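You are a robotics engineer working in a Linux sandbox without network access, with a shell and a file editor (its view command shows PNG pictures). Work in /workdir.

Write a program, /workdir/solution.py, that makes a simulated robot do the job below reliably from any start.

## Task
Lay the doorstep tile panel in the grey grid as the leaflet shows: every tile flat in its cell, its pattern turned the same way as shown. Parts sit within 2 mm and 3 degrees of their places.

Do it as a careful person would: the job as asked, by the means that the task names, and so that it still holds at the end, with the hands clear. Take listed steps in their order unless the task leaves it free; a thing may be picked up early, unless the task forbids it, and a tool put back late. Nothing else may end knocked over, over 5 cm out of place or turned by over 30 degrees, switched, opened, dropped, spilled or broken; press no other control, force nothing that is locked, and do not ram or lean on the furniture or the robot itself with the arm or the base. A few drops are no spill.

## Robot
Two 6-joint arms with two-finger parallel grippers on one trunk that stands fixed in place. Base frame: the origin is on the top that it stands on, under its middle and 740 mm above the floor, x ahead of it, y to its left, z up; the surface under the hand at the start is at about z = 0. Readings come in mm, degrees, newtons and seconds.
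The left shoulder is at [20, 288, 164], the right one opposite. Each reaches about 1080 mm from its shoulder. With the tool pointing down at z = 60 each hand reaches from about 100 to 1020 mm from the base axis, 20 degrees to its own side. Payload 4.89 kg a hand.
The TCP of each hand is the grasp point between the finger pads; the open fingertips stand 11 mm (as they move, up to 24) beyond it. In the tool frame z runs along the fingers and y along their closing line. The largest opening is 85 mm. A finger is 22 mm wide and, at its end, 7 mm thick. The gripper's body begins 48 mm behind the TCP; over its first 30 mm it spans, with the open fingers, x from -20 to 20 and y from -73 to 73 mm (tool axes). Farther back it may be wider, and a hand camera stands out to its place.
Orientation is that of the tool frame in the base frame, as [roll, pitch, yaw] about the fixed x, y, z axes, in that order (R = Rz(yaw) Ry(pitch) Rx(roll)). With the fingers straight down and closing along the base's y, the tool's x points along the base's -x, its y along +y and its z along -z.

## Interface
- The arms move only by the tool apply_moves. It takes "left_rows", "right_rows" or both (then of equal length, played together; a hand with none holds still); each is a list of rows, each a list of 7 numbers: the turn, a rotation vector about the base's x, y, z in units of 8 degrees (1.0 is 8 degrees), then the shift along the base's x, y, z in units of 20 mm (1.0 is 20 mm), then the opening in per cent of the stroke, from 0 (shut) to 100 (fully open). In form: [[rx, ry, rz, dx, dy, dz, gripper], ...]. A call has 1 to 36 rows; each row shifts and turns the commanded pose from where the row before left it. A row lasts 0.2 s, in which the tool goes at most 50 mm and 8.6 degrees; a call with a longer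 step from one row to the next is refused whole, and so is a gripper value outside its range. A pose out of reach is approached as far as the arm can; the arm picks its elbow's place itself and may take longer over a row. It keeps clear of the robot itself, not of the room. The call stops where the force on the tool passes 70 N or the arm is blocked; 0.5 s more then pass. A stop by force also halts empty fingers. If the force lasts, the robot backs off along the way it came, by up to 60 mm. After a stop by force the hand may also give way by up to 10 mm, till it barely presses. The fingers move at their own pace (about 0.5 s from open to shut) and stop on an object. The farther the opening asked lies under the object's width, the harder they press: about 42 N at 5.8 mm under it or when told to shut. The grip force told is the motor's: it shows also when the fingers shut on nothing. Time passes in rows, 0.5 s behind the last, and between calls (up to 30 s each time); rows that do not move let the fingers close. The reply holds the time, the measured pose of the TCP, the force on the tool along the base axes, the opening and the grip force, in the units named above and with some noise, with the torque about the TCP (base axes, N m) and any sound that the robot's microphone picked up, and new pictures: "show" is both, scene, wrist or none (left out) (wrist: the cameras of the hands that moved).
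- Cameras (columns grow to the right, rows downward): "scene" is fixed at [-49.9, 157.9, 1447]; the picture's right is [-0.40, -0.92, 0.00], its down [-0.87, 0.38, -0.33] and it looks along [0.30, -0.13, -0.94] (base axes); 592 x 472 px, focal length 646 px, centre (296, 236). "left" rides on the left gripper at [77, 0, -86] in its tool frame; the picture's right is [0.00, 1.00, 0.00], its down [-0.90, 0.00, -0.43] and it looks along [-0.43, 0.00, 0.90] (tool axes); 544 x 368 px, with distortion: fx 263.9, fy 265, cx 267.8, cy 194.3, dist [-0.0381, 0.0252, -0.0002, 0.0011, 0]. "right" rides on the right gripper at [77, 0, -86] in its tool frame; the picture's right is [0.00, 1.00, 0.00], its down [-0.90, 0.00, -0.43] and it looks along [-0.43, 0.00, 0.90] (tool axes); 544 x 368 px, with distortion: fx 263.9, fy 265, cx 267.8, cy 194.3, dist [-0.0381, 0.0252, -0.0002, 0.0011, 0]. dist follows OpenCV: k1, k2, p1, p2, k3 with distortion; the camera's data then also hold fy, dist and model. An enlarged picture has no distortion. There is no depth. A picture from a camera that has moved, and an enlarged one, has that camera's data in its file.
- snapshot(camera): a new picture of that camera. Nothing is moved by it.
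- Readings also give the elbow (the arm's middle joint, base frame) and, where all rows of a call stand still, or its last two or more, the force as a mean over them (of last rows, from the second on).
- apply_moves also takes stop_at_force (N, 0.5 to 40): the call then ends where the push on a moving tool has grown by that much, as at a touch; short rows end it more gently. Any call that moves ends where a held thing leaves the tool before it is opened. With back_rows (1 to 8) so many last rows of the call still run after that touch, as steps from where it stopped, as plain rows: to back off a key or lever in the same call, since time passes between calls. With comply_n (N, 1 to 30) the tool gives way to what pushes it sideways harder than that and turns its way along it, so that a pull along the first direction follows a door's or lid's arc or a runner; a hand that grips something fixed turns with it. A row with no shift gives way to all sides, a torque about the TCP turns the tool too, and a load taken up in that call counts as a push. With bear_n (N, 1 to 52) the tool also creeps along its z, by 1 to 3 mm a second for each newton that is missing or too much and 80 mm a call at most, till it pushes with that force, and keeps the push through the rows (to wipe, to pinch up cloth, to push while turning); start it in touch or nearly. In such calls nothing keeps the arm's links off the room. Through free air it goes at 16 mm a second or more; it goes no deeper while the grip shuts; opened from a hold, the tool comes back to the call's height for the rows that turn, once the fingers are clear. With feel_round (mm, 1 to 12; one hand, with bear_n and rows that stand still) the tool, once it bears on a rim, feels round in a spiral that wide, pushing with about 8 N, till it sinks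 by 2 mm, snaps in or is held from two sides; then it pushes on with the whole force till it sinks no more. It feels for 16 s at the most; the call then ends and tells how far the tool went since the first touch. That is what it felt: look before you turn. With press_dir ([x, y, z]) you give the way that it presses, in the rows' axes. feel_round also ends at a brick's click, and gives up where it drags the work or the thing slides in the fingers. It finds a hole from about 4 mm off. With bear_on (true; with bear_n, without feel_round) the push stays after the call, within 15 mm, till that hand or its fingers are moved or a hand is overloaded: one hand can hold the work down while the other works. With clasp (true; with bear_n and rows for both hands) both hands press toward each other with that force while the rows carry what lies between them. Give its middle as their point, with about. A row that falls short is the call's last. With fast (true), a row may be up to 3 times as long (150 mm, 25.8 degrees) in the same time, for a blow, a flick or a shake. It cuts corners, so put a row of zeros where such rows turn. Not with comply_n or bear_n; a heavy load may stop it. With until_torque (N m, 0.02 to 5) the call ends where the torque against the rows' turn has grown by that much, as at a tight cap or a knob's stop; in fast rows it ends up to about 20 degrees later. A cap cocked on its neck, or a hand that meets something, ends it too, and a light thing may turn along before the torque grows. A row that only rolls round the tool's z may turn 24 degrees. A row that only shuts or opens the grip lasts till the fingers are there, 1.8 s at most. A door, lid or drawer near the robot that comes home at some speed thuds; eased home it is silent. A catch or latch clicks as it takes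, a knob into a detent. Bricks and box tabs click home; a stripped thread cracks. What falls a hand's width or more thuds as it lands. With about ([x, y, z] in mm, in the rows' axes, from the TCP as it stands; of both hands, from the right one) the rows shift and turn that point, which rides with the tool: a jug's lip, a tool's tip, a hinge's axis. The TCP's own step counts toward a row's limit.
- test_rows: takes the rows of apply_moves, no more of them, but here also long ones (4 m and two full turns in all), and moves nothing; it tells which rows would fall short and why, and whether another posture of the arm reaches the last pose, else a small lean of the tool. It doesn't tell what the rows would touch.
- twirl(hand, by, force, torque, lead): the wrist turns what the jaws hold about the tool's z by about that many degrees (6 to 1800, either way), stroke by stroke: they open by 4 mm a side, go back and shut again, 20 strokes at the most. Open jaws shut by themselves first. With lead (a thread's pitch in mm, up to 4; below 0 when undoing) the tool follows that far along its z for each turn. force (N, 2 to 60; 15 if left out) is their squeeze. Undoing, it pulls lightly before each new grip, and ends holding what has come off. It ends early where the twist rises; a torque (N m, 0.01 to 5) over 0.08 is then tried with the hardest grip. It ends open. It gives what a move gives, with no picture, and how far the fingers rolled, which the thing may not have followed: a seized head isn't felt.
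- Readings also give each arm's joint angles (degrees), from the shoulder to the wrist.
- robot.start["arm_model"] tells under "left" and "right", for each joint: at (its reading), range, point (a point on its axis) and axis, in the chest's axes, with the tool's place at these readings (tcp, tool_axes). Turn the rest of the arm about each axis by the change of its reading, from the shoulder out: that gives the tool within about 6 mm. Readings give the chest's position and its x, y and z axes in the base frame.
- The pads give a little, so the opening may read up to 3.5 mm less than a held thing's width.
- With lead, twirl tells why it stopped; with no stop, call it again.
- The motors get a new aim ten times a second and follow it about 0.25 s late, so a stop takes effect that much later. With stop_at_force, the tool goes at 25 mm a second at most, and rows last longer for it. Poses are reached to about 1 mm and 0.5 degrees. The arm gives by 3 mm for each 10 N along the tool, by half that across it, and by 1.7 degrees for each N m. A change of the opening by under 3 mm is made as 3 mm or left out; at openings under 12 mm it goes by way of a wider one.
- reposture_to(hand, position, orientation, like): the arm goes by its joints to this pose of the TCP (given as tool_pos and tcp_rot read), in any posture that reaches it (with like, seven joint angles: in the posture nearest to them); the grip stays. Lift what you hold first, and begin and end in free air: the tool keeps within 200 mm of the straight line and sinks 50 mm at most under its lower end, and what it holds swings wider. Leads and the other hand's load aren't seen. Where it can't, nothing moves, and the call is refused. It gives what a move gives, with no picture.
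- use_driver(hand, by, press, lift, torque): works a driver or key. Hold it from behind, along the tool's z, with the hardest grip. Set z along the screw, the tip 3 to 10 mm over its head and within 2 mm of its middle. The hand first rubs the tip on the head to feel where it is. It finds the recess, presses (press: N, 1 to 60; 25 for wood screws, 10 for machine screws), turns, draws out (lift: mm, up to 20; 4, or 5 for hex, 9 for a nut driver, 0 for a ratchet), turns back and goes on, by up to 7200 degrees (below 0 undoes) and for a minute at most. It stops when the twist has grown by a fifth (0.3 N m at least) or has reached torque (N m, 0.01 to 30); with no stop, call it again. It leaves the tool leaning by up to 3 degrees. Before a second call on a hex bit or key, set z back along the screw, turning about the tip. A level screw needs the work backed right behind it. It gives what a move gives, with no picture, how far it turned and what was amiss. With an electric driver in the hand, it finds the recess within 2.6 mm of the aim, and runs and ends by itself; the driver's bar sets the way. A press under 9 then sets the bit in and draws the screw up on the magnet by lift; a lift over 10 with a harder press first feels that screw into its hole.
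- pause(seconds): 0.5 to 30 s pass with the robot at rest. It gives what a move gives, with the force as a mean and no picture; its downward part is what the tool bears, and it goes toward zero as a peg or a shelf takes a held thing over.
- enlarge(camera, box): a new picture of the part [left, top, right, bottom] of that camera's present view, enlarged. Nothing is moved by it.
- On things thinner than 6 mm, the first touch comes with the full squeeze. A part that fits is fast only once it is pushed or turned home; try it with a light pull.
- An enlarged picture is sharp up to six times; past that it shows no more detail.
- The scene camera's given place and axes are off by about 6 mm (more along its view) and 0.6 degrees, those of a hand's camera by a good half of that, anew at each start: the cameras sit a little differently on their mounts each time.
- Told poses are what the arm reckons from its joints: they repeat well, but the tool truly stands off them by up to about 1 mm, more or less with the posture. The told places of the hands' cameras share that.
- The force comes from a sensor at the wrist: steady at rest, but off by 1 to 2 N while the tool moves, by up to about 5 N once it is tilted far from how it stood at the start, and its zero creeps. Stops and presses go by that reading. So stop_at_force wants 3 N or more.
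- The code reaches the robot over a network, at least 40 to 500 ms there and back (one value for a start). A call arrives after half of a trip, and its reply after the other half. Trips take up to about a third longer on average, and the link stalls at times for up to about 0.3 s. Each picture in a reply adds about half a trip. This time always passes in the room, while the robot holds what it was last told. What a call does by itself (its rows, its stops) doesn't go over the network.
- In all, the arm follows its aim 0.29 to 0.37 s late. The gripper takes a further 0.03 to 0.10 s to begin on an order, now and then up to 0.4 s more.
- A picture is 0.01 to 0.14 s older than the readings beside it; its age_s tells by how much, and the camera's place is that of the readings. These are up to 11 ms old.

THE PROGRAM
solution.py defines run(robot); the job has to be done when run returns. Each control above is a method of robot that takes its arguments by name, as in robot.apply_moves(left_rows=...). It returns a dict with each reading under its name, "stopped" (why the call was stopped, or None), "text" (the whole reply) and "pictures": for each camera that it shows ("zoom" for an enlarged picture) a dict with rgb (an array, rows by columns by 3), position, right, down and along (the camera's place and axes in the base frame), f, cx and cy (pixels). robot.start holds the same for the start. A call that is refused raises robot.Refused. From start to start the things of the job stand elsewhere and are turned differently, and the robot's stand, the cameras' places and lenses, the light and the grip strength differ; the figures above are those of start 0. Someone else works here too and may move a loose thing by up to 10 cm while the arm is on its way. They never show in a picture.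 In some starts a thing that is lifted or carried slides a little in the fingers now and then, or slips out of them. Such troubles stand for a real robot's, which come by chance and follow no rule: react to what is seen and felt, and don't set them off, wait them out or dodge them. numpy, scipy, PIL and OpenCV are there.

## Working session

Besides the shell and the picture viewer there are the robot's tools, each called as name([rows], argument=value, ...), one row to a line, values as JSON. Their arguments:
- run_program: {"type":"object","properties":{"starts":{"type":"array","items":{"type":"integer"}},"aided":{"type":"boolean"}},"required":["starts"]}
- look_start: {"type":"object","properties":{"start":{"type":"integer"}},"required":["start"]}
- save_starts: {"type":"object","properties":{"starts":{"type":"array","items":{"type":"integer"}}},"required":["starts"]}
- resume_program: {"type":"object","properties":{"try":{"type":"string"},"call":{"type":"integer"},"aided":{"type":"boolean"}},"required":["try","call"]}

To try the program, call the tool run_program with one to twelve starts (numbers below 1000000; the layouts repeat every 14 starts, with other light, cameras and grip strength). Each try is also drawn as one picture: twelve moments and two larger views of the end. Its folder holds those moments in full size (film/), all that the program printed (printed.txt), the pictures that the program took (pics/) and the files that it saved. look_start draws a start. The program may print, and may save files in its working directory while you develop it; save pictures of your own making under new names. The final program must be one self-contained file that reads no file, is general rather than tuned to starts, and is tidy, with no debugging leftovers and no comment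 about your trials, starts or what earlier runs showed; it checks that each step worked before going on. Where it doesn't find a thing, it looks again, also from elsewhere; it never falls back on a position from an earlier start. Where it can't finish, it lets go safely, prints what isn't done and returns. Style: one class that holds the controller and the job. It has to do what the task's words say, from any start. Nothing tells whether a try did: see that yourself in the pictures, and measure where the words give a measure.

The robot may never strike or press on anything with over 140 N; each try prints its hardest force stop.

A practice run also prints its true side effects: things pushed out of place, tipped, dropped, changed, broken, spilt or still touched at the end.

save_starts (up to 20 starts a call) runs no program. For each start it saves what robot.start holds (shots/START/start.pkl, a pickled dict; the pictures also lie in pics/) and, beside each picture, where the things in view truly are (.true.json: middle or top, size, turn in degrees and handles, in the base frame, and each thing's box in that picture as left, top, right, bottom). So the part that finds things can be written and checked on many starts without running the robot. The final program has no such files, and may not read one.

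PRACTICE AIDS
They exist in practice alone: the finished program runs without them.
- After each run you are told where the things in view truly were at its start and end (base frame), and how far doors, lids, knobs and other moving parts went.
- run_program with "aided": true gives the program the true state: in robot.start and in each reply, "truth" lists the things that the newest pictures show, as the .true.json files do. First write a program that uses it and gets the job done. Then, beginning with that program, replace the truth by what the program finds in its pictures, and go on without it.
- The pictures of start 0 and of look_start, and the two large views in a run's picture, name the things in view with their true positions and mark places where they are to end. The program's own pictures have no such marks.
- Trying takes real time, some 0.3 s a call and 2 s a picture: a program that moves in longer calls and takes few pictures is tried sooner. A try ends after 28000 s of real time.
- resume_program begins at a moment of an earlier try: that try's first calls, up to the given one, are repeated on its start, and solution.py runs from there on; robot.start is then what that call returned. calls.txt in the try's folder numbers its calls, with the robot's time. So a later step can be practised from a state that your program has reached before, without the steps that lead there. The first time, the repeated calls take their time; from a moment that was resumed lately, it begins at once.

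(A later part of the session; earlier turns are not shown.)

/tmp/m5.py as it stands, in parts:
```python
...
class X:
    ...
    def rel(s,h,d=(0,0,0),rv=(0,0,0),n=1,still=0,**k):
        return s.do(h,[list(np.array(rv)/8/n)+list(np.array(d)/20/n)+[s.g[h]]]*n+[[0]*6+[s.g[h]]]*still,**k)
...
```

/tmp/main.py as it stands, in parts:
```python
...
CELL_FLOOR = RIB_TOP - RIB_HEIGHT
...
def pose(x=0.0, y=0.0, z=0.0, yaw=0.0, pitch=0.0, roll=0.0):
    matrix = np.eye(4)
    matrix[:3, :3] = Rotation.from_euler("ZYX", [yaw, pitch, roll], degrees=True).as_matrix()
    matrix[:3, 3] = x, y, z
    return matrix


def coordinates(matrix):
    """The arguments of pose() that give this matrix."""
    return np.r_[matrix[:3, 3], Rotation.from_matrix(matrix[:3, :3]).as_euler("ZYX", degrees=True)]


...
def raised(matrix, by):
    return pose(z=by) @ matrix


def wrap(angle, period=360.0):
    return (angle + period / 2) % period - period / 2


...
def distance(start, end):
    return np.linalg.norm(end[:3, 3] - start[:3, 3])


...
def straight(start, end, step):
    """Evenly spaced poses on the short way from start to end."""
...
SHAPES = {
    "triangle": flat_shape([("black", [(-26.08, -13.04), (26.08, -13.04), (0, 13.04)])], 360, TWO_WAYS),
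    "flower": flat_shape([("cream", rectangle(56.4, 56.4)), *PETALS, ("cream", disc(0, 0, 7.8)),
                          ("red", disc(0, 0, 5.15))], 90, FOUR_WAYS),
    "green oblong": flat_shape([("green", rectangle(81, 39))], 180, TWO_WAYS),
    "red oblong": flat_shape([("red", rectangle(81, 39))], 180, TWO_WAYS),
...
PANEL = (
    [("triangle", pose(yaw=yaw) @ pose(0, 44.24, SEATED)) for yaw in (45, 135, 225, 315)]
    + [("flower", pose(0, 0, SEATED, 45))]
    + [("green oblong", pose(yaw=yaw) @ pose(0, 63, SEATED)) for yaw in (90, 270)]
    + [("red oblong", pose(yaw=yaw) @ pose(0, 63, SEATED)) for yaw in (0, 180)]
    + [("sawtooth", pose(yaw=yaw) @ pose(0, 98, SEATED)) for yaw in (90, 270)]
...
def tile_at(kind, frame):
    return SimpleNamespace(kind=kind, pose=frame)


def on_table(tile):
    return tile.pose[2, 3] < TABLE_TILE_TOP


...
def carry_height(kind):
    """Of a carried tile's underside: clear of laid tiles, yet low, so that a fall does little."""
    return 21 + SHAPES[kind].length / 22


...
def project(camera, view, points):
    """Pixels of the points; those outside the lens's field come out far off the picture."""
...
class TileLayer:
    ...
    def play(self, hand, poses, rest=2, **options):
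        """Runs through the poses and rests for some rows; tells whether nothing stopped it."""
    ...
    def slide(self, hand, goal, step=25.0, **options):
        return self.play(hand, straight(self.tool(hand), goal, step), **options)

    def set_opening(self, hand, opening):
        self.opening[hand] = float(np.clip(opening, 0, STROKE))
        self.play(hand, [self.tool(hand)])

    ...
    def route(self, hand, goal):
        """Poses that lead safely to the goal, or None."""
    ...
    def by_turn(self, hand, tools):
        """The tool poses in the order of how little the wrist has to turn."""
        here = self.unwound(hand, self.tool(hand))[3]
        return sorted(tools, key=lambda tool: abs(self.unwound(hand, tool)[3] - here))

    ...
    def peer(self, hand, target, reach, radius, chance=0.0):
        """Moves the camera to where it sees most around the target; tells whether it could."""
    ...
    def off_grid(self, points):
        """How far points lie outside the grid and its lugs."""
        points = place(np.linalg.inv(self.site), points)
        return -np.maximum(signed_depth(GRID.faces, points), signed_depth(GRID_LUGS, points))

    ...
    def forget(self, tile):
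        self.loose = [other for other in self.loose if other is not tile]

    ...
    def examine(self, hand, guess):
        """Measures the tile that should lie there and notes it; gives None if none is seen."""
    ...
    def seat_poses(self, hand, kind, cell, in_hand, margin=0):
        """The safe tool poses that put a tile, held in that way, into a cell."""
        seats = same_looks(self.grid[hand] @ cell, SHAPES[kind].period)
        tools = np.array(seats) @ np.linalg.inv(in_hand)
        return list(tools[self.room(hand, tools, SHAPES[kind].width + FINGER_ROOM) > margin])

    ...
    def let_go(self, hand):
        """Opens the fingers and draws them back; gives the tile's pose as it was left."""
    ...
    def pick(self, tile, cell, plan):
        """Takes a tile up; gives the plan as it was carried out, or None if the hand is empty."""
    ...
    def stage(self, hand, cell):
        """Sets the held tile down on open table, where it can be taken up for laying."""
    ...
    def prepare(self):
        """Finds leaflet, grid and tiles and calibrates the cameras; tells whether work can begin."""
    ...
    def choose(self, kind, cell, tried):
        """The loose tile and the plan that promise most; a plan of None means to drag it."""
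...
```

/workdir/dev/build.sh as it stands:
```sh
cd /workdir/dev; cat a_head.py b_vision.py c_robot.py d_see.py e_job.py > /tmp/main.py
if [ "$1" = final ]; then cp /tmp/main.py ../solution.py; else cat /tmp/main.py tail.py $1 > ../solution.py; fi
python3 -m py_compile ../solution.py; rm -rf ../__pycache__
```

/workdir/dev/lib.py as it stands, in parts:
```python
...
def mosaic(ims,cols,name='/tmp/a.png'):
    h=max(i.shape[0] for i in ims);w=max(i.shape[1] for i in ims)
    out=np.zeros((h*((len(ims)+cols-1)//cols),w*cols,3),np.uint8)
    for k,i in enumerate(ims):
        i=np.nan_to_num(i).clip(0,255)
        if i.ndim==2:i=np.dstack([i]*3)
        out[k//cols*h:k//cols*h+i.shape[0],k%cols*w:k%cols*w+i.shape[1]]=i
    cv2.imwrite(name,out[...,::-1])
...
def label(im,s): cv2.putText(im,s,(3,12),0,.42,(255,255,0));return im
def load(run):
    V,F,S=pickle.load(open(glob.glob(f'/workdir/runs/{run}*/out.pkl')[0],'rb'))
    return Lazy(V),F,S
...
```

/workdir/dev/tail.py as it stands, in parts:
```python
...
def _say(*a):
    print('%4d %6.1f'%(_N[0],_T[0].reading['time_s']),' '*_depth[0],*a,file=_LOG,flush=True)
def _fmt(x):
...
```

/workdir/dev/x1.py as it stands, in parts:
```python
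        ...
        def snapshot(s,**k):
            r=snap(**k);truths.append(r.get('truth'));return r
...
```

run_program(starts=[28,31,33,36,39,41], aided=true)

```text
start 28: the program ran to its end; ended at 2959 s after 2107 calls; force stops 0; side effects: none; picture: runs/022_start28/film.png
truly, at the start (base frame, mm): flower tile middle [448.0, -173.0, 6.0], turned 124.0 degrees; black triangle tile middle [254.0, 168.0, 6.0], turned 3.0 degrees; black triangle tile middle [96.0, 4.0, 6.0], turned -117.0 degrees; black triangle tile middle [137.0, -128.0, 6.0], turned 13.0 degrees; black triangle tile middle [126.0, -269.0, 6.0], turned 156.0 degrees; red oblong tile middle [179.0, -23.0, 6.0], turned 51.0 degrees; green oblong tile middle [253.0, -217.0, 6.0], turned -29.0 degrees; red oblong tile middle [390.0, -399.0, 6.0], turned -19.0 degrees; blue fan tile middle [484.0, 74.0, 6.0], turned -117.0 degrees; blue fan tile middle [502.0, 360.0, 6.0], turned 3.0 degrees; blue fan tile middle [473.0, -298.0, 6.0], turned 19.0 degrees; blue fan tile middle [434.0, 224.0, 6.0], turned -170.0 degrees; sawtooth border tile middle [326.0, -317.0, 6.0], turned -91.0 degrees; sawtooth border tile middle [353.0, 225.0, 6.0], turned -14.0 degrees; leaflet middle [653.0, -28.0, 133.0], turned -90.0 degrees
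truly, at the end (base frame, mm): flower tile middle [448.0, -173.0, 6.0], turned 124.0 degrees; black triangle tile middle [303.0, -7.0, 26.0], turned -152.0 degrees; black triangle tile middle [195.0, -138.0, 6.0], turned -85.0 degrees; black triangle tile middle [293.0, -54.0, 23.0], turned -116.0 degrees; black triangle tile middle [297.0, -32.0, 12.0], turned -180.0 degrees; red oblong tile middle [178.0, -22.0, 6.0], turned 49.0 degrees; green oblong tile middle [253.0, -217.0, 6.0], turned -29.0 degrees; red oblong tile middle [390.0, -399.0, 6.0], turned -19.0 degrees; blue fan tile middle [484.0, 74.0, 6.0], turned -117.0 degrees; blue fan tile middle [502.0, 360.0, 6.0], turned 3.0 degrees; blue fan tile middle [473.0, -298.0, 6.0], turned 19.0 degrees; blue fan tile middle [434.0, 224.0, 6.0], turned -170.0 degrees; sawtooth border tile middle [326.0, -317.0, 6.0], turned -91.0 degrees; sawtooth border tile middle [353.0, 225.0, 6.0], turned -14.0 degrees
Lost hold of a tile (triangle).
Lost hold of a tile (triangle).
Lost hold of a tile (triangle).
Lost hold of a tile (triangle).
Lost hold of a tile (triangle).
Lost hold of a tile (triangle).
Not laid: triangle, triangle, triangle, flower, green oblong, green oblong, red oblong, red oblong, sawtooth, sawtooth, fan, fan, fan, fan

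start 31: the program ran to its end; ended at 3067 s after 1795 calls; force stops 0; side effects: none; picture: runs/022_start31/film.png
truly, at the start (base frame, mm): flower tile middle [405.0, -247.0, 6.0], turned 55.0 degrees; black triangle tile middle [8.0, 240.0, 6.0], turned -54.0 degrees; black triangle tile middle [117.0, 74.0, 6.0], turned -107.0 degrees; black triangle tile middle [187.0, -173.0, 6.0], turned -156.0 degrees; black triangle tile middle [21.0, -169.0, 6.0], turned -46.0 degrees; red oblong tile middle [-15.0, 122.0, 6.0], turned -63.0 degrees; green oblong tile middle [289.0, -188.0, 6.0], turned -26.0 degrees; red oblong tile middle [389.0, -371.0, 6.0], turned 18.0 degrees; blue fan tile middle [408.0, -24.0, 6.0], turned -79.0 degrees; blue fan tile middle [415.0, 135.0, 6.0], turned 138.0 degrees; blue fan tile middle [200.0, -349.0, 6.0], turned -36.0 degrees; blue fan tile middle [461.0, 384.0, 6.0], turned 57.0 degrees; sawtooth border tile middle [142.0, -282.0, 6.0], turned 83.0 degrees; sawtooth border tile middle [369.0, 341.0, 6.0], turned -2.0 degrees; leaflet middle [570.0, 28.0, 133.0], turned -91.0 degrees
truly, at the end (base frame, mm): flower tile middle [405.0, -247.0, 6.0], turned 55.0 degrees; black triangle tile middle [293.0, 62.0, 12.0], turned 0.0 degrees; black triangle tile middle [161.0, 57.0, 18.0], turned 94.0 degrees; black triangle tile middle [292.0, 17.0, 12.0], turned -90.0 degrees; black triangle tile middle [247.0, 17.0, 12.0], turned 180.0 degrees; red oblong tile middle [-15.0, 122.0, 6.0], turned -63.0 degrees; green oblong tile middle [289.0, -188.0, 6.0], turned -26.0 degrees; red oblong tile middle [389.0, -371.0, 6.0], turned 18.0 degrees; blue fan tile middle [408.0, -24.0, 6.0], turned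 -79.0 degrees; blue fan tile middle [415.0, 135.0, 6.0], turned 138.0 degrees; blue fan tile middle [461.0, 384.0, 6.0], turned 57.0 degrees; sawtooth border tile middle [142.0, -282.0, 6.0], turned 83.0 degrees; sawtooth border tile middle [369.0, 341.0, 6.0], turned -2.0 degrees
Lost hold of a tile (triangle).
Lost hold of a tile (triangle).
Lost hold of a tile (triangle).
Lost hold of a tile (triangle).
Lost hold of a tile (triangle).
Lost hold of a tile (triangle).
Lost hold of a tile (triangle).
Lost hold of a tile (triangle).
Lost hold of a tile (triangle).
Lost hold of a tile (triangle).
Lost hold of a tile (triangle).
Lost hold of a tile (triangle).
Not laid: triangle, flower, green oblong, green oblong, red oblong, red oblong, sawtooth, sawtooth, fan, fan, fan, fan

start 33: the program ran to its end; ended at 2801 s after 2118 calls; force stops 0; side effects: none; picture: runs/022_start33/film.png
truly, at the start (base frame, mm): flower tile middle [328.0, -203.0, 6.0], turned -3.0 degrees; black triangle tile middle [324.0, 248.0, 6.0], turned -132.0 degrees; black triangle tile middle [457.0, 288.0, 6.0], turned 40.0 degrees; black triangle tile middle [238.0, -245.0, 6.0], turned 71.0 degrees; black triangle tile middle [315.0, -109.0, 6.0], turned -146.0 degrees; red oblong tile middle [350.0, 499.0, 6.0], turned 82.0 degrees; green oblong tile middle [464.0, -56.0, 6.0], turned 39.0 degrees; red oblong tile middle [108.0, 91.0, 6.0], turned -13.0 degrees; green oblong tile middle [479.0, 54.0, 6.0], turned -31.0 degrees; blue fan tile middle [390.0, 294.0, 6.0], turned 83.0 degrees; blue fan tile middle [405.0, -165.0, 6.0], turned -146.0 degrees; blue fan tile middle [395.0, 218.0, 6.0], turned 161.0 degrees; sawtooth border tile middle [333.0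, -355.0, 6.0], turned 94.0 degrees; sawtooth border tile middle [288.0, 362.0, 6.0], turned 78.0 degrees; leaflet middle [643.0, 23.0, 133.0], turned -89.0 degrees
truly, at the end (base frame, mm): flower tile middle [328.0, -203.0, 6.0], turned -3.0 degrees; black triangle tile middle [297.0, 17.0, 12.0], turned 180.0 degrees; black triangle tile middle [450.0, 138.0, 18.0], turned -130.0 degrees; black triangle tile middle [293.0, -107.0, 8.0], turned 95.0 degrees; black triangle tile middle [343.0, 17.0, 12.0], turned -91.0 degrees; red oblong tile middle [350.0, 499.0, 6.0], turned 82.0 degrees; green oblong tile middle [464.0, -56.0, 6.0], turned 39.0 degrees; red oblong tile middle [108.0, 91.0, 6.0], turned -13.0 degrees; green oblong tile middle [479.0, 54.0, 6.0], turned -31.0 degrees; blue fan tile middle [71.0, 187.0, 6.0], turned 80.0 degrees; blue fan tile middle [390.0, 294.0, 6.0], turned 83.0 degrees; blue fan tile middle [395.0, 218.0, 6.0], turned 161.0 degrees; sawtooth border tile middle [333.0, -355.0, 6.0], turned 94.0 degrees; sawtooth border tile middle [288.0, 362.0, 6.0], turned 78.0 degrees
Lost hold of a tile (triangle).
Lost hold of a tile (triangle).
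Lost hold of a tile (triangle).
Lost hold of a tile (triangle).
Lost hold of a tile (triangle).
Lost hold of a tile (triangle).
Lost hold of a tile (triangle).
Lost hold of a tile (triangle).
Not laid: triangle, triangle, flower, green oblong, green oblong, red oblong, red oblong, sawtooth, sawtooth, fan, fan, fan, fan

start 36: the program ran to its end; ended at 2307 s after 1446 calls; force stops 0; side effects: none; picture: runs/022_start36/film.png
truly, at the start (base frame, mm): flower tile middle [444.0, -179.0, 6.0], turned 149.0 degrees; black triangle tile middle [71.0, 296.0, 6.0], turned 22.0 degrees; black triangle tile middle [468.0, 88.0, 6.0], turned 92.0 degrees; black triangle tile middle [193.0, 4.0, 6.0], turned 90.0 degrees; red oblong tile middle [117.0, 93.0, 6.0], turned 158.0 degrees; green oblong tile middle [233.0, -145.0, 6.0], turned -150.0 degrees; red oblong tile middle [273.0, -263.0, 6.0], turned 41.0 degrees; green oblong tile middle [330.0, 257.0, 6.0], turned 115.0 degrees; blue fan tile middle [474.0, 466.0, 6.0], turned -69.0 degrees; blue fan tile middle [172.0, 173.0, 6.0], turned -4.0 degrees; blue fan tile middle [466.0, -71.0, 6.0], turned 12.0 degrees; blue fan tile middle [444.0, 258.0, 6.0], turned -20.0 degrees; sawtooth border tile middle [354.0, -394.0, 6.0], turned 92.0 degrees; leaflet middle [637.0, 55.0, 133.0], turned -85.0 degrees
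truly, at the end (base frame, mm): flower tile middle [444.0, -179.0, 6.0], turned 149.0 degrees; black triangle tile middle [364.0, -121.0, 6.0], turned 5.0 degrees; black triangle tile middle [343.0, 17.0, 12.0], turned 0.0 degrees; black triangle tile middle [437.0, 66.0, 1.0], turned 83.0 degrees; black triangle tile middle [297.0, 17.0, 12.0], turned -180.0 degrees; red oblong tile middle [117.0, 93.0, 6.0], turned 158.0 degrees; green oblong tile middle [233.0, -145.0, 6.0], turned -150.0 degrees; red oblong tile middle [273.0, -263.0, 6.0], turned 41.0 degrees; green oblong tile middle [330.0, 257.0, 6.0], turned 115.0 degrees; blue fan tile middle [474.0, 466.0, 6.0], turned -69.0 degrees; blue fan tile middle [172.0, 173.0, 6.0], turned -4.0 degrees; blue fan tile middle [466.0, -71.0, 6.0], turned 12.0 degrees; blue fan tile middle [444.0, 258.0, 6.0], turned -20.0 degrees; sawtooth border tile middle [354.0, -394.0, 6.0], turned 92.0 degrees; sawtooth border tile middle [255.0, 304.0, 6.0], turned 1.0 degrees
Lost hold of a tile (triangle).
Lost hold of a tile (triangle).
Lost hold of a tile (triangle).
Lost hold of a tile (triangle).
Lost hold of a tile (triangle).
Lost hold of a tile (triangle).
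Lost hold of a tile (triangle).
Lost hold of a tile (triangle).
Lost hold of a tile (triangle).
Not laid: triangle, triangle, flower, green oblong, green oblong, red oblong, red oblong, sawtooth, sawtooth, fan, fan, fan, fan

start 39: the program ran to its end; ended at 3224 s after 2366 calls; force stops 0; side effects: none; picture: runs/022_start39/film.png
truly, at the start (base frame, mm): flower tile middle [465.0, -97.0, 6.0], turned -177.0 degrees; black triangle tile middle [136.0, -19.0, 6.0], turned -110.0 degrees; black triangle tile middle [481.0, 267.0, 6.0], turned 11.0 degrees; black triangle tile middle [283.0, -266.0, 6.0], turned -31.0 degrees; black triangle tile middle [480.0, 79.0, 6.0], turned 145.0 degrees; red oblong tile middle [523.0, 421.0, 6.0], turned -14.0 degrees; green oblong tile middle [262.0, -191.0, 6.0], turned -23.0 degrees; red oblong tile middle [155.0, -227.0, 6.0], turned -95.0 degrees; green oblong tile middle [247.0, 224.0, 6.0], turned 174.0 degrees; blue fan tile middle [116.0, 73.0, 6.0], turned -98.0 degrees; blue fan tile middle [117.0, 211.0, 6.0], turned -94.0 degrees; blue fan tile middle [300.0, -384.0, 6.0], turned -16.0 degrees; blue fan tile middle [392.0, 217.0, 6.0], turned -142.0 degrees; sawtooth border tile middle [461.0, -321.0, 6.0], turned -70.0 degrees; sawtooth border tile middle [241.0, 406.0, 6.0], turned -69.0 degrees; leaflet middle [645.0, -11.0, 133.0], turned -91.0 degrees
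truly, at the end (base frame, mm): flower tile middle [465.0, -97.0, 6.0], turned -177.0 degrees; black triangle tile middle [297.0, 17.0, 12.0], turned 180.0 degrees; black triangle tile middle [404.0, 174.0, 15.0], turned -36.0 degrees; black triangle tile middle [342.0, 17.0, 12.0], turned -90.0 degrees; black triangle tile middle [382.0, 24.0, 24.0], turned -138.0 degrees; red oblong tile middle [523.0, 421.0, 6.0], turned -14.0 degrees; green oblong tile middle [262.0, -191.0, 6.0], turned -23.0 degrees; green oblong tile middle [247.0, 224.0, 6.0], turned 174.0 degrees; blue fan tile middle [116.0, 73.0, 6.0], turned -98.0 degrees; blue fan tile middle [117.0, 211.0, 6.0], turned -94.0 degrees; blue fan tile middle [300.0, -384.0, 6.0], turned -16.0 degrees; blue fan tile middle [392.0, 217.0, 6.0], turned -142.0 degrees; sawtooth border tile middle [461.0, -321.0, 6.0], turned -70.0 degrees; sawtooth border tile middle [241.0, 406.0, 6.0], turned -69.0 degrees
Lost hold of a tile (triangle).
Lost hold of a tile (triangle).
Lost hold of a tile (triangle).
Lost hold of a tile (triangle).
Lost hold of a tile (triangle).
Lost hold of a tile (triangle).
Lost hold of a tile (triangle).
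Lost hold of a tile (triangle).
Lost hold of a tile (triangle).
Not laid: triangle, triangle, flower, green oblong, green oblong, red oblong, red oblong, sawtooth, sawtooth, fan, fan, fan, fan

start 41: the program ran to its end; ended at 2689 s after 2167 calls; force stops 0; side effects: none; picture: runs/022_start41/film.png
truly, at the start (base frame, mm): flower tile middle [479.0, -54.0, 6.0], turned 160.0 degrees; black triangle tile middle [45.0, 144.0, 6.0], turned -160.0 degrees; black triangle tile middle [114.0, 12.0, 6.0], turned -30.0 degrees; red oblong tile middle [291.0, 312.0, 6.0], turned -6.0 degrees; green oblong tile middle [577.0, -269.0, 6.0], turned 80.0 degrees; red oblong tile middle [318.0, -285.0, 6.0], turned -179.0 degrees; green oblong tile middle [128.0, 100.0, 6.0], turned -134.0 degrees; blue fan tile middle [253.0, 563.0, 6.0], turned -74.0 degrees; blue fan tile middle [546.0, 395.0, 6.0], turned -115.0 degrees; blue fan tile middle [338.0, 488.0, 6.0], turned -148.0 degrees; sawtooth border tile middle [198.0, -356.0, 6.0], turned 160.0 degrees; sawtooth border tile middle [256.0, 410.0, 6.0], turned -107.0 degrees; leaflet middle [634.0, 55.0, 133.0], turned -90.0 degrees
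truly, at the end (base frame, mm): flower tile middle [479.0, -54.0, 6.0], turned 160.0 degrees; black triangle tile middle [298.0, 67.0, 12.0], turned 180.0 degrees; black triangle tile middle [312.0, 91.0, 12.0], turned -141.0 degrees; black triangle tile middle [343.0, 68.0, 12.0], turned -90.0 degrees; black triangle tile middle [343.0, 113.0, 12.0], turned 0.0 degrees; red oblong tile middle [291.0, 312.0, 6.0], turned -6.0 degrees; green oblong tile middle [577.0, -269.0, 6.0], turned 80.0 degrees; red oblong tile middle [318.0, -285.0, 6.0], turned -179.0 degrees; green oblong tile middle [127.0, 99.0, 6.0], turned -134.0 degrees; blue fan tile middle [253.0, 563.0, 6.0], turned -74.0 degrees; blue fan tile middle [546.0, 395.0, 6.0], turned -115.0 degrees; blue fan tile middle [338.0, 488.0, 6.0], turned -148.0 degrees; sawtooth border tile middle [198.0, -356.0, 6.0], turned 160.0 degrees; sawtooth border tile middle [256.0, 410.0, 6.0], turned -107.0 degrees
Lost hold of a tile (triangle).
Lost hold of a tile (triangle).
Lost hold of a tile (triangle).
Lost hold of a tile (triangle).
Lost hold of a tile (triangle).
Lost hold of a tile (triangle).
Lost hold of a tile (triangle).
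Lost hold of a tile (triangle).
Lost hold of a tile (triangle).
Lost hold of a tile (triangle).
Not laid: triangle, flower, green oblong, green oblong, red oblong, red oblong, sawtooth, sawtooth, fan, fan, fan, fan
```

```bash
cd /workdir/dev; for r in ../runs/022_start*; do echo "$(basename $r): $(grep -E '  truth|STOP' $r/log.txt | sed -E 's/^ *([0-9]+) +[0-9.]+ +truth/@\1/; s/^ *([0-9]+) .*STOP.*left the tool.*/@\1 REAL/; s/\.0//g; s/[][(),]//g' | tr '\n' '|')"; done; python3 s.py 022_start{28,31,33,36,39,41} | cut -c1-420
```

```text
022_start28: @116 209 -97 13 66|@137 286 -11 17 -139|@440 300 -11 27 -153 206 -78 6 119|@636 303 -7 26 -152 297 -33 12 180|@2068 |@2083 303 -7 26 -152 293 -54 23 -114 297 -32 12 -180|
022_start31: @103 |@266 197 56 15 -148|@308 209 58 26 -142 199 55 15 -148|@522 266 -48 12 -130 247 17 12 180|@699 264 -20 12 -98 247 17 12 180|@725 199 55 15 -148 247 17 12 180|@838 |@857 217 69 15 -75 292 17 12 -90 247 17 12 180|@899 307 120 17 -39 292 17 12 -90|@1019 293 62 12 0 220 68 16 87 292 17 12 -90 247 17 12 180|@1069 293 62 12 0 172 59 15 90 247 17 12 180|
022_start33: @114 306 110 12 -151|@186 |@445 |@526 297 17 12 180|@584 297 17 12 180|@944 280 -139 6 159 315 -109 6 -146|@1441 289 -125 6 137|@1643 297 17 12 180 300 -105 9 94|
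022_start36: @110 197 3 6 91|@133 205 8 6 104|@152 |@485 379 206 6 108|@552 349 41 29 -30 297 17 12 -180|@710 396 189 9 129|@874 REAL|@1267 343 17 12 0 297 17 12 -180|@1427 343 17 12 0|
022_start39: @114 264 13 15 -168|@143 382 24 24 -138|@341 292 11 17 -118 382 24 24 -138|@808 382 24 24 -138|@1044 382 24 24 -138|@1347 201 -8 9 -111 342 17 12 -90|@1373 383 133 17 -72 382 24 24 -138|@2064 342 17 12 -90 382 24 24 -138|
022_start41: @115 |@146 302 -13 15 177|@202 |@313 297 67 12 180 312 91 12 -141|@438 298 67 12 -180 312 91 12 -141|@586 298 67 12 -180 312 91 12 -141|@703 312 91 12 -141 343 68 12 -90|@763 298 67 12 -180 312 91 12 -141 343 68 12 -90|@789 312 91 12 -141 343 68 12 -90 287 97 17 44|
022_start28 tri@103:pDvpDr^r^r^Bv14psp0v15pDpspr tri@487:v15pspDg FAIL check@645 tri@654:v15g FAIL check@813 tri@822:v8p0vvvgRgRv6p0v4gRv5p0vp0v13gRgRgRv15p0v6p0v6p0v15gRgggp0p0 FAIL check@1754 tri@1763:v13p0v15gggpDpDrB FAIL check@2096
022_start31 tri@90:pDrBv15pspDrBpspDrBpspr tri@366:v15p0pspDrB FAIL check@532 tri@541:v15pspspDrBpD FAIL check@727 tri@736:vpspspr tri@825:pDvpDvpspDrBvpspr tri@976:gp0vpDrBvpspDrBvggRgvgRgRvvgRp0vgRgRgRgRgRggvp0 FAIL check@1266 tri@1287:gRgRgvgvgvgRvgv15 FAIL check@1504 tri@1525:v15p0v15 FAIL check@1772
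022_start33 tri@97:pDv4pspDrBv13p0vvvp0vvp0vvpspDrBvp0vpr tri@513:pDvpsp0pDrBvp0vvvp0vvp0vvp0v4p0vvp0v15pspDgp0p0p0p0p0p0p0 FAIL check@1011 tri@1020:v15gp0p0p0p0p0p0pspr tri@1259:vvvrBv15pD FAIL check@1443 tri@1458:vvp0v15pD FAIL check@1645 tri@1660:v15p0 FAIL check@1801 tri@1816:vvp0v5gvgRv15g FAIL check@2101
022_start36 tri@97:pDvpDvpDvvp0v15pspIspr tri@348:v15pspDgggpspDrB FAIL check@565 tri@574:v15gpD FAIL check@712 tri@721:v15pIsp!Ir^r^r^r^r^r^B FAIL check@948 tri@957:vvpspsgRpr^r^r^ tri@1075:gRgRgRgRgRv15gpspD FAIL check@1269 tri@1284:v15gpD FAIL check@1429
022_start39 tri@100:pDr tri@127:pDrBvvp0vp0vp0vvp0vp0vp0vvpspDrBv6p0vp0v14gRp0v15pDpr tri@848:v15pD FAIL check@1046 m B tri@1130:vvvpsp0vp0v15pDrBpD FAIL check@1375 tri@1384:vvp0v14pspsp0vvgRv15pr tri@1780:vp0v14p0vvp0v15pDrB FAIL check@2077 tri@2092:v15p0 FAIL check@2207 tri@2222:v15 FAIL check@2349
022_start41 tri@102:pDvpDrBvpspDrBvvpr tri@269:p0vpspDrBvgRgRvgRgRvgp0pspDrBvvp0p0vvp0vp0vpspDvgpr tri@641:gRgRvgRgRgpDrBvpspDvpDrBvpspr tri@859:gRgRgRgRvp0gRgRgRgRgRgRgRgRv4gRvvgRgRvp0gRv6gRgR FAIL check@1145 tri@1166:gRvgRgRvgRp0vvvgRgRgRvgRgRgRgRgRgRgRgRvvgRvvgRvvgRvgR FAIL check@1444 tri@1465:gRv5gRgRgRgRgRgRgRgRgRgRgRgRvvgRgRv6gRvvgRgRgRgR FAIL check@1765 tri@1786:gRgRgRgRgRvvgRvvp0vgRvvgRv13gRgRvp0gRgRgRvgRgRgR
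```

```bash
cd /workdir/dev; cat > /tmp/drops.py <<'E'
import glob,re,collections
tot=collections.Counter();n=0
for f in sorted(glob.glob('/workdir/runs/0*/log.txt')):
    run=f.split('/')[-2]
    if run<'014':continue
    L=open(f).read().splitlines();kind=None;ev=[];stack=[];n+=1
    for i,l in enumerate(L):
        w=l.split()
        if len(w)<4:continue
        if w[2]=='lay':kind=w[3];ev=[]
        if w[2] in('pick','insert','stage'):ph=w[2]
        if w[2]=='STOP' and 'left the tool' in l:
            tot[kind,ph]+=1
            if kind=='triangle':
                nxt=[x for x in L[i:i+4000] if '= examine {triangle' in x or '= bed_in' in x or '= lay' in x][:1]
                end=[x for x in L[i:] if '= lay' in x][:1]
                print(run,w[0],ph,re.sub(r' +',' ',nxt[0])[10:90] if nxt else '',end[0].split()[0:5:4] if end else '')
print(n,tot)
E
python3 /tmp/drops.py
```

```text
015_start37 216 insert  = bed_in True [299.3 69.4 104.9 -45.1 0. 0. ] w 34.1 [1.0, -0.2, -0.6] (20s) ['442', 'True']
018_start44 270 stage  = lay False (424s) ['490', 'False']
020_start58 122 insert  = bed_in True [ 290.4 -139.1 106.7 -44.7 0. 0.1] w 34.0 [-0.5, 0.3, -0.6] (14s) ['132', 'True']
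020_start60 214 insert  = bed_in True [290.9 -80.6 107.4 44.9 -0.2 0.2] w 34.0 [0.2, -0.9, -0.8] (10s) ['275', 'True']
020_start65 149 insert  = bed_in True [300.7 10.1 107.1 44.7 -0.2 -0. ] w 34.0 [0.1, -0.4, -0.1] (9s) ['251', 'True']
020_start65 193 pick  = bed_in True [300.7 10.1 107.1 44.7 -0.2 -0. ] w 34.0 [0.1, -0.4, -0.1] (9s) ['251', 'True']
021_start65 192 pick  = bed_in True [300.2 69.5 107.2 -44.6 -0.1 0. ] w 34.0 [-0.2, -0.2, 0.0] (8s) ['230', 'True']
022_start36 874 insert 2 = bed_in False [ 349.9 10.8 109.1 -135. 0.1 0.2] w 33.9 [-0.9, -0.2, -1.3] (12 ['948', 'False']
56 Counter({('fan', 'insert'): 8, ('green', 'insert'): 7, ('sawtooth', 'insert'): 7, ('red', 'insert'): 5, ('triangle', 'insert'): 5, ('green', 'pick'): 4, ('sawtooth', 'pick'): 3, ('red', 'pick'): 3, ('fan', 'pick'): 2, ('triangle', 'pick'): 2, ('triangle', 'stage'): 1, ('green', 'stage'): 1, ('flower', 'pick'): 1, ('sawtooth', 'stage'): 1, ('red', 'stage'): 1})
```

```bash
cd /workdir/dev; cat > /tmp/p.py <<'E'
exec(open('lib.py').read())
cases=[('022_start28',(303,-7,26)),('022_start28',(293,-54,23)),('022_start31',(161,57,18)),('022_start33',(450,138,18)),('022_start33',(293,-107,8)),('022_start36',(437,66,1)),('022_start36',(364,-121,6)),('022_start36',(343,17,12)),('022_start39',(404,174,15)),('022_start39',(382,24,24))]
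ims=[];cache={}
for run,p in cases:
    if run not in cache: cache={run:load(run)}
    V,F,S=cache[run];c=[]
    for i in range(len(V)):
        v=V.V[i]
        if not any('triangle' in x['name'] and np.abs(np.subtract(x['centre'],p)).max()<2.5 for x in v.truth or []):continue
        P=np.array(p,float);q=project(v.camera,v,P);d=np.linalg.norm(v.camera[:3,3]-P)
        if 40<q[0]<500 and 30<q[1]<340: c.append((v.focal[0]/d,i,q))
    c.sort(key=lambda x:-x[0]);got=[]
    for s,i,q in c:
        if all(np.linalg.norm(V.V[i].camera[:3,3]-V.V[j].camera[:3,3])>110 for j in got) and len(got)<2:
            got.append(i);k=230/(100*s);M=np.array([[k,0,115-k*q[0]],[0,k,115-k*q[1]]])
            ims.append(label(cv2.warpAffine(V[i].image,M,(230,230),flags=cv2.INTER_CUBIC).clip(0,255).astype(np.uint8),f'{run[-2:]} {p} v{i}'))
    for _ in range(2-len(got)): ims.append(np.zeros((230,230,3)))
mosaic(ims,6)
E
python3 /tmp/p.py; python3 -c "import mujoco" 2>&1 | tail -1
```

```text
(no output)
```

View /tmp/a.png

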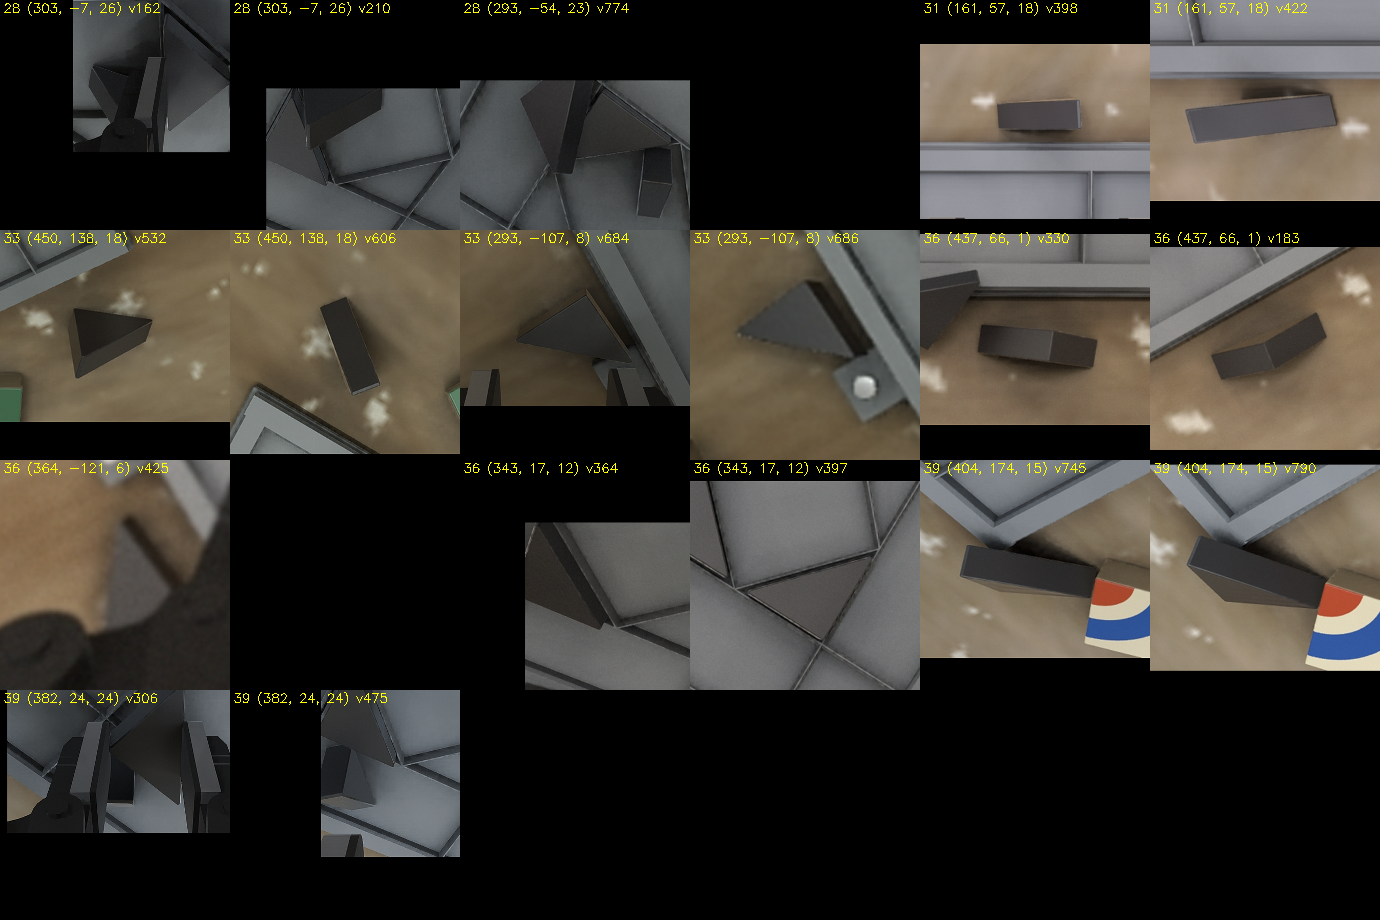

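```bash
cd /workdir/dev; cat > x5.py <<'E'
_rng=np.random.default_rng(int(_tm.time()*1000)%100000+__import__('os').getpid())
def _main(t):
    t0=_tm.time()
    t.prepare();kind,cell=PANEL[0];n=0;res=[]
    for step in range(90):
        if _tm.time()-t0>1500:break
        cell=PANEL[_rng.integers(4)][1]
        tile,plan=t.choose(kind,cell,[])
        if tile is None:break
        if plan is None:
            t.forget(tile);continue
        p=t.pick(tile,cell,plan)
        if not p:
            if t.loose and not on_table(tile): t.loose=[x for x in t.loose if x.kind!=kind or distance(x.pose,tile.pose)>15]
            continue
        hand=p.hand;held=t.held[hand]
        if not p.direct:
            t.stage(hand,cell);continue
        tool=raised(t.by_turn(hand,t.seat_poses(hand,kind,cell,held.in_hand))[0],carry_height(kind)-CELL_FLOOR)
        P=t.route(hand,tool)
        if P is None:
            t.stage(hand,cell);continue
        n+=1;slow=n%2
        fine=np.concatenate([straight(a,b,5) for a,b in zip([t.tool(hand),*P],P)])
        near=[i for i in range(len(fine)) if t.off_grid(fine[i][:3,3])<12]
        target=fine[int(_rng.choice(near))]
        if slow:
            P=np.concatenate([straight(a,b,10.1) for a,b in zip([t.tool(hand),*P],P)])
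        k=int(np.argmin([distance(x,target) for x in P]));w=SHAPES[kind].width
        P=[*P]+[P[-1]]*2;rel=P[k]@held.in_hand
        if k>24:
            if not t.play(hand,P[:k-20]):
                t.let_go(hand);continue
            P=P[k-20:];k=20
        rows=t.rows(hand,P[:k+3])
        for r in rows[max(k-1,0):]: r[6]=100*(w+4)/85
        t.reading=t.robot.apply_moves(**{hand+'_rows':rows})
        t.set_opening(hand,w-10);t.held[hand]=None;t.slide(hand,raised(t.tool(hand),60))
        t.last_seen=rel[:3,3];t.peer(hand,(*rel[:2,3],0),240,60)
        T=[x for x in t.robot.snapshot(camera=hand).get('truth') or [] if 'triangle' in x['name'] and np.hypot(*(rel[:2,3]-x['centre'][:2]))<60 and x['centre'] not in res]
        if not T:
            _say('RESULT',slow,'unseen');continue
        x=min(T,key=lambda x:np.hypot(*(rel[:2,3]-x['centre'][:2])));z=x['centre'][2]
        F=pose(*x['centre'][:2],z+6,x['yaw'])@pose(9,9,0,-45)
        _say('RESULT',slow,'z',z,'moved',round(float(np.hypot(*(F-rel)[:2,3]))),'turn',round(wrap(coordinates(F)[3]-coordinates(rel)[3])),'edge',round(float(t.off_grid(rel[:3,3]))),x['centre'])
        found=t.examine(hand,tile_at(kind,F)) if z<22 else None
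        _say('FOUND',_fmt(found))
        if found is None: res.append(x['centre'])
E
sh build.sh x5.py
```

```text
(no output)
```

run_program(starts=[28,33,36,39], aided=true)

```text
start 28: the program ran to its end; ended at 311 s after 234 calls; force stops 0; side effects: none; picture: runs/023_start28/film.png
truly, at the start (base frame, mm): flower tile middle [448.0, -173.0, 6.0], turned 124.0 degrees; black triangle tile middle [254.0, 168.0, 6.0], turned 3.0 degrees; black triangle tile middle [96.0, 4.0, 6.0], turned -117.0 degrees; black triangle tile middle [137.0, -128.0, 6.0], turned 13.0 degrees; black triangle tile middle [126.0, -269.0, 6.0], turned 156.0 degrees; red oblong tile middle [179.0, -23.0, 6.0], turned 51.0 degrees; green oblong tile middle [253.0, -217.0, 6.0], turned -29.0 degrees; red oblong tile middle [390.0, -399.0, 6.0], turned -19.0 degrees; blue fan tile middle [484.0, 74.0, 6.0], turned -117.0 degrees; blue fan tile middle [502.0, 360.0, 6.0], turned 3.0 degrees; blue fan tile middle [473.0, -298.0, 6.0], turned 19.0 degrees; blue fan tile middle [434.0, 224.0, 6.0], turned -170.0 degrees; sawtooth border tile middle [326.0, -317.0, 6.0], turned -91.0 degrees; sawtooth border tile middle [353.0, 225.0, 6.0], turned -14.0 degrees; leaflet middle [653.0, -28.0, 133.0], turned -90.0 degrees
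truly, at the end (base frame, mm): flower tile middle [448.0, -173.0, 6.0], turned 124.0 degrees; black triangle tile middle [308.0, 53.0, 18.0], turned -56.0 degrees; black triangle tile middle [82.0, 70.0, 6.0], turned -109.0 degrees; black triangle tile middle [205.0, -92.0, 6.0], turned -27.0 degrees; black triangle tile middle [186.0, -99.0, 12.0], turned -156.0 degrees; red oblong tile middle [179.0, -23.0, 6.0], turned 51.0 degrees; green oblong tile middle [253.0, -217.0, 6.0], turned -29.0 degrees; red oblong tile middle [390.0, -399.0, 6.0], turned -19.0 degrees; green oblong tile middle [85.0, 286.0, 6.0], turned 36.0 degrees; blue fan tile middle [484.0, 74.0, 6.0], turned -117.0 degrees; blue fan tile middle [502.0, 360.0, 6.0], turned 3.0 degrees; blue fan tile middle [473.0, -298.0, 6.0], turned 19.0 degrees; blue fan tile middle [434.0, 224.0, 6.0], turned -170.0 degrees; sawtooth border tile middle [326.0, -317.0, 6.0], turned -91.0 degrees; sawtooth border tile middle [353.0, 225.0, 6.0], turned -14.0 degrees
Lost hold of a tile (triangle).

start 33: the program ran to its end; ended at 202 s after 148 calls; force stops 0; side effects: none; picture: runs/023_start33/film.png
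truly, at the start (base frame, mm): flower tile middle [328.0, -203.0, 6.0], turned -3.0 degrees; black triangle tile middle [324.0, 248.0, 6.0], turned -132.0 degrees; black triangle tile middle [457.0, 288.0, 6.0], turned 40.0 degrees; black triangle tile middle [238.0, -245.0, 6.0], turned 71.0 degrees; black triangle tile middle [315.0, -109.0, 6.0], turned -146.0 degrees; red oblong tile middle [350.0, 499.0, 6.0], turned 82.0 degrees; green oblong tile middle [464.0, -56.0, 6.0], turned 39.0 degrees; red oblong tile middle [108.0, 91.0, 6.0], turned -13.0 degrees; green oblong tile middle [479.0, 54.0, 6.0], turned -31.0 degrees; blue fan tile middle [390.0, 294.0, 6.0], turned 83.0 degrees; blue fan tile middle [405.0, -165.0, 6.0], turned -146.0 degrees; blue fan tile middle [395.0, 218.0, 6.0], turned 161.0 degrees; sawtooth border tile middle [333.0, -355.0, 6.0], turned 94.0 degrees; sawtooth border tile middle [288.0, 362.0, 6.0], turned 78.0 degrees; leaflet middle [643.0, 23.0, 133.0], turned -89.0 degrees
truly, at the end (base frame, mm): flower tile middle [328.0, -203.0, 6.0], turned -3.0 degrees; black triangle tile middle [333.0, 118.0, 15.0], turned -118.0 degrees; black triangle tile middle [396.0, 206.0, 18.0], turned 58.0 degrees; black triangle tile middle [185.0, -327.0, 6.0], turned 70.0 degrees; black triangle tile middle [315.0, -109.0, 6.0], turned -146.0 degrees; red oblong tile middle [350.0, 499.0, 6.0], turned 82.0 degrees; green oblong tile middle [464.0, -56.0, 6.0], turned 39.0 degrees; red oblong tile middle [108.0, 91.0, 6.0], turned -13.0 degrees; green oblong tile middle [479.0, 54.0, 6.0], turned -31.0 degrees; blue fan tile middle [71.0, 187.0, 6.0], turned 80.0 degrees; blue fan tile middle [390.0, 294.0, 6.0], turned 83.0 degrees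; blue fan tile middle [395.0, 218.0, 6.0], turned 161.0 degrees; sawtooth border tile middle [333.0, -355.0, 6.0], turned 94.0 degrees; sawtooth border tile middle [288.0, 362.0, 6.0], turned 78.0 degrees
Lost hold of a tile (triangle).

start 36: the program ran to its end; ended at 292 s after 218 calls; force stops 0; side effects: none; picture: runs/023_start36/film.png
truly, at the start (base frame, mm): flower tile middle [444.0, -179.0, 6.0], turned 149.0 degrees; black triangle tile middle [71.0, 296.0, 6.0], turned 22.0 degrees; black triangle tile middle [468.0, 88.0, 6.0], turned 92.0 degrees; black triangle tile middle [193.0, 4.0, 6.0], turned 90.0 degrees; red oblong tile middle [117.0, 93.0, 6.0], turned 158.0 degrees; green oblong tile middle [233.0, -145.0, 6.0], turned -150.0 degrees; red oblong tile middle [273.0, -263.0, 6.0], turned 41.0 degrees; green oblong tile middle [330.0, 257.0, 6.0], turned 115.0 degrees; blue fan tile middle [474.0, 466.0, 6.0], turned -69.0 degrees; blue fan tile middle [172.0, 173.0, 6.0], turned -4.0 degrees; blue fan tile middle [466.0, -71.0, 6.0], turned 12.0 degrees; blue fan tile middle [444.0, 258.0, 6.0], turned -20.0 degrees; sawtooth border tile middle [354.0, -394.0, 6.0], turned 92.0 degrees; leaflet middle [637.0, 55.0, 133.0], turned -85.0 degrees
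truly, at the end (base frame, mm): flower tile middle [444.0, -179.0, 6.0], turned 149.0 degrees; black triangle tile middle [215.0, 32.0, 9.0], turned 111.0 degrees; black triangle tile middle [428.0, 50.0, 14.0], turned 25.0 degrees; black triangle tile middle [288.0, 40.0, 16.0], turned 17.0 degrees; red oblong tile middle [117.0, 93.0, 6.0], turned 158.0 degrees; green oblong tile middle [233.0, -145.0, 6.0], turned -150.0 degrees; red oblong tile middle [273.0, -263.0, 6.0], turned 41.0 degrees; green oblong tile middle [330.0, 257.0, 6.0], turned 115.0 degrees; blue fan tile middle [474.0, 466.0, 6.0], turned -69.0 degrees; blue fan tile middle [172.0, 173.0, 6.0], turned -4.0 degrees; blue fan tile middle [466.0, -71.0, 6.0], turned 12.0 degrees; blue fan tile middle [444.0, 258.0, 6.0], turned -20.0 degrees; sawtooth border tile middle [354.0, -394.0, 6.0], turned 92.0 degrees; sawtooth border tile middle [255.0, 304.0, 6.0], turned 1.0 degrees; leaflet middle [637.0, 55.0, 133.0], turned -85.0 degrees

start 39: the program ran to its end; ended at 630 s after 489 calls; force stops 0; side effects: none; picture: runs/023_start39/film.png
truly, at the start (base frame, mm): flower tile middle [465.0, -97.0, 6.0], turned -177.0 degrees; black triangle tile middle [136.0, -19.0, 6.0], turned -110.0 degrees; black triangle tile middle [481.0, 267.0, 6.0], turned 11.0 degrees; black triangle tile middle [283.0, -266.0, 6.0], turned -31.0 degrees; black triangle tile middle [480.0, 79.0, 6.0], turned 145.0 degrees; red oblong tile middle [523.0, 421.0, 6.0], turned -14.0 degrees; green oblong tile middle [262.0, -191.0, 6.0], turned -23.0 degrees; red oblong tile middle [155.0, -227.0, 6.0], turned -95.0 degrees; green oblong tile middle [247.0, 224.0, 6.0], turned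 174.0 degrees; blue fan tile middle [116.0, 73.0, 6.0], turned -98.0 degrees; blue fan tile middle [117.0, 211.0, 6.0], turned -94.0 degrees; blue fan tile middle [300.0, -384.0, 6.0], turned -16.0 degrees; blue fan tile middle [392.0, 217.0, 6.0], turned -142.0 degrees; sawtooth border tile middle [461.0, -321.0, 6.0], turned -70.0 degrees; sawtooth border tile middle [241.0, 406.0, 6.0], turned -69.0 degrees; leaflet middle [645.0, -11.0, 133.0], turned -91.0 degrees
truly, at the end (base frame, mm): flower tile middle [465.0, -97.0, 6.0], turned -177.0 degrees; black triangle tile middle [171.0, -65.0, 6.0], turned -106.0 degrees; black triangle tile middle [426.0, 128.0, 18.0], turned -86.0 degrees; black triangle tile middle [454.0, 42.0, 18.0], turned -66.0 degrees; black triangle tile middle [440.0, 29.0, 6.0], turned 171.0 degrees; red oblong tile middle [523.0, 421.0, 6.0], turned -14.0 degrees; green oblong tile middle [262.0, -191.0, 6.0], turned -23.0 degrees; red oblong tile middle [155.0, -227.0, 6.0], turned -95.0 degrees; green oblong tile middle [247.0, 224.0, 6.0], turned 174.0 degrees; blue fan tile middle [116.0, 73.0, 6.0], turned -98.0 degrees; blue fan tile middle [117.0, 211.0, 6.0], turned -94.0 degrees; blue fan tile middle [300.0, -384.0, 6.0], turned -16.0 degrees; blue fan tile middle [392.0, 217.0, 6.0], turned -142.0 degrees; sawtooth border tile middle [461.0, -321.0, 6.0], turned -70.0 degrees; sawtooth border tile middle [241.0, 406.0, 6.0], turned -69.0 degrees; leaflet middle [645.0, -11.0, 133.0], turned -91.0 degrees
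Lost hold of a tile (triangle).
```

```bash
cd /workdir/dev; for r in ../runs/023_start*; do echo "$(basename $r)"; grep -E 'RESULT|FOUND|STOP' $r/log.txt | sed -E 's/ +/ /g; s/\.0\b//g; s/kind=triangle pose=//' | cut -c1-110; done
```

```text
023_start28
 120 159.4 RESULT 1 z 1 moved 22 turn -40 edge -4 [203, -94, 1]
 121 159.4 FOUND None
 141 190.2 RESULT 0 z 18 moved 39 turn 10 edge -85 [308, 53, 18]
 145 192.1 FOUND {[ 320.87 48.61 22.1 -102. 2.8 -18.19]}
 193 266.6 RESULT 1 z 19 moved 27 turn 40 edge -9 [241, -101, 19]
 197 268.6 FOUND {[ 240.62 -114.91 26.11 165.5 -16.19 -4.57]}
 230 308.1 RESULT 0 z 6 moved 29 turn 141 edge -15 [205, -92, 6]
 234 310.9 FOUND {[213.16 -89.52 17.31 -68.77 0.1 27.74]}
023_start33
 114 160.6 RESULT 1 z 15 moved 4 turn -10 edge -59 [333, 118, 15]
 118 162.6 FOUND None
 134 181.7 RESULT 0 z 18 moved 66 turn -12 edge 1 [396, 206, 18]
 135 181.7 FOUND None
023_start36
 112 158.8 RESULT 1 z 16 moved 16 turn -6 edge -83 [288, 40, 16]
 116 161.1 FOUND None
 134 189.2 RESULT 0 z 14 moved 20 turn 12 edge -1 [428, 50, 14]
 138 191.5 FOUND {[435.53 61.45 12. -23.35 0. 0. ]}
 175 241.7 RESULT 1 z 17 moved 24 turn 18 edge -30 [245, 63, 17]
 179 243.9 FOUND {[233.98 66.84 24.3 76.33 -1.97 -0.18]}
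 214 288.8 RESULT 0 z 9 moved 67 turn 15 edge -39 [215, 32, 9]
 218 291.4 FOUND {[202.1 35.83 12. 66.22 0. 0. ]}
023_start39
 126 188.4 RESULT 1 z 17 moved 26 turn 3 edge -27 [327, -75, 17]
 130 190.4 FOUND {[ 336.18 -81.41 23.14 -118.34 -1.48 -0.32]}
 167 237.7 RESULT 0 z 6 moved 32 turn 13 edge 15 [354, -115, 6]
 168 237.7 FOUND {[ 360.81 -124.05 12. -136.89 0. 0. ]}
 184 258.2 RESULT 1 z 15 moved 16 turn -8 edge -60 [347, -15, 15]
 188 260.3 FOUND {[ 351.15 -25. 22.06 -143.9 6.65 4.62]}
 221 301.3 RESULT 0 z 17 moved 40 turn -20 edge -60 [346, 12, 17]
 225 303.4 FOUND {[355.99 15.36 22.84 -72.58 -1.64 -3.18]}
 258 346.2 RESULT 1 z 15 moved 33 turn 19 edge -35 [339, -61, 15]
 262 348.3 FOUND {[ 343.24 -69.97 22.96 -150.25 -5.65 11.56]}
 297 393.5 RESULT 0 z 16 moved 36 turn -25 edge -57 [342, -13, 16]
 301 395.6 FOUND {[352.39 -15.69 24.34 -93.76 2.68 8.59]}
 325 425.1 RESULT 1 z 15 moved 20 turn -9 edge -71 [325, 25, 15]
 329 427.2 FOUND {[313.55 18.61 21.75 124.05 6.25 5.68]}
 366 475.3 RESULT 0 z 15 moved 31 turn 138 edge -70 [341, -16, 15]
 370 477.4 FOUND {[351.27 -16.58 22.24 -89.47 2.35 1.89]}
 432 554.2 RESULT 1 z 6 moved 38 turn -1 edge 2 [427, 182, 6]
 433 554.2 FOUND {[433.15 190.48 12. -41.26 0. 0. ]}
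 449 577.6 RESULT 0 z 15 moved 37 turn -10 edge -35 [383, 134, 15]
 453 579.7 FOUND {[380.27 144.22 23.87 -4.94 -7.17 12.24]}
 488 629.5 RESULT 1 z 18 moved 25 turn -76 edge -1 [426, 128, 18]
 489 629.5 FOUND None
```

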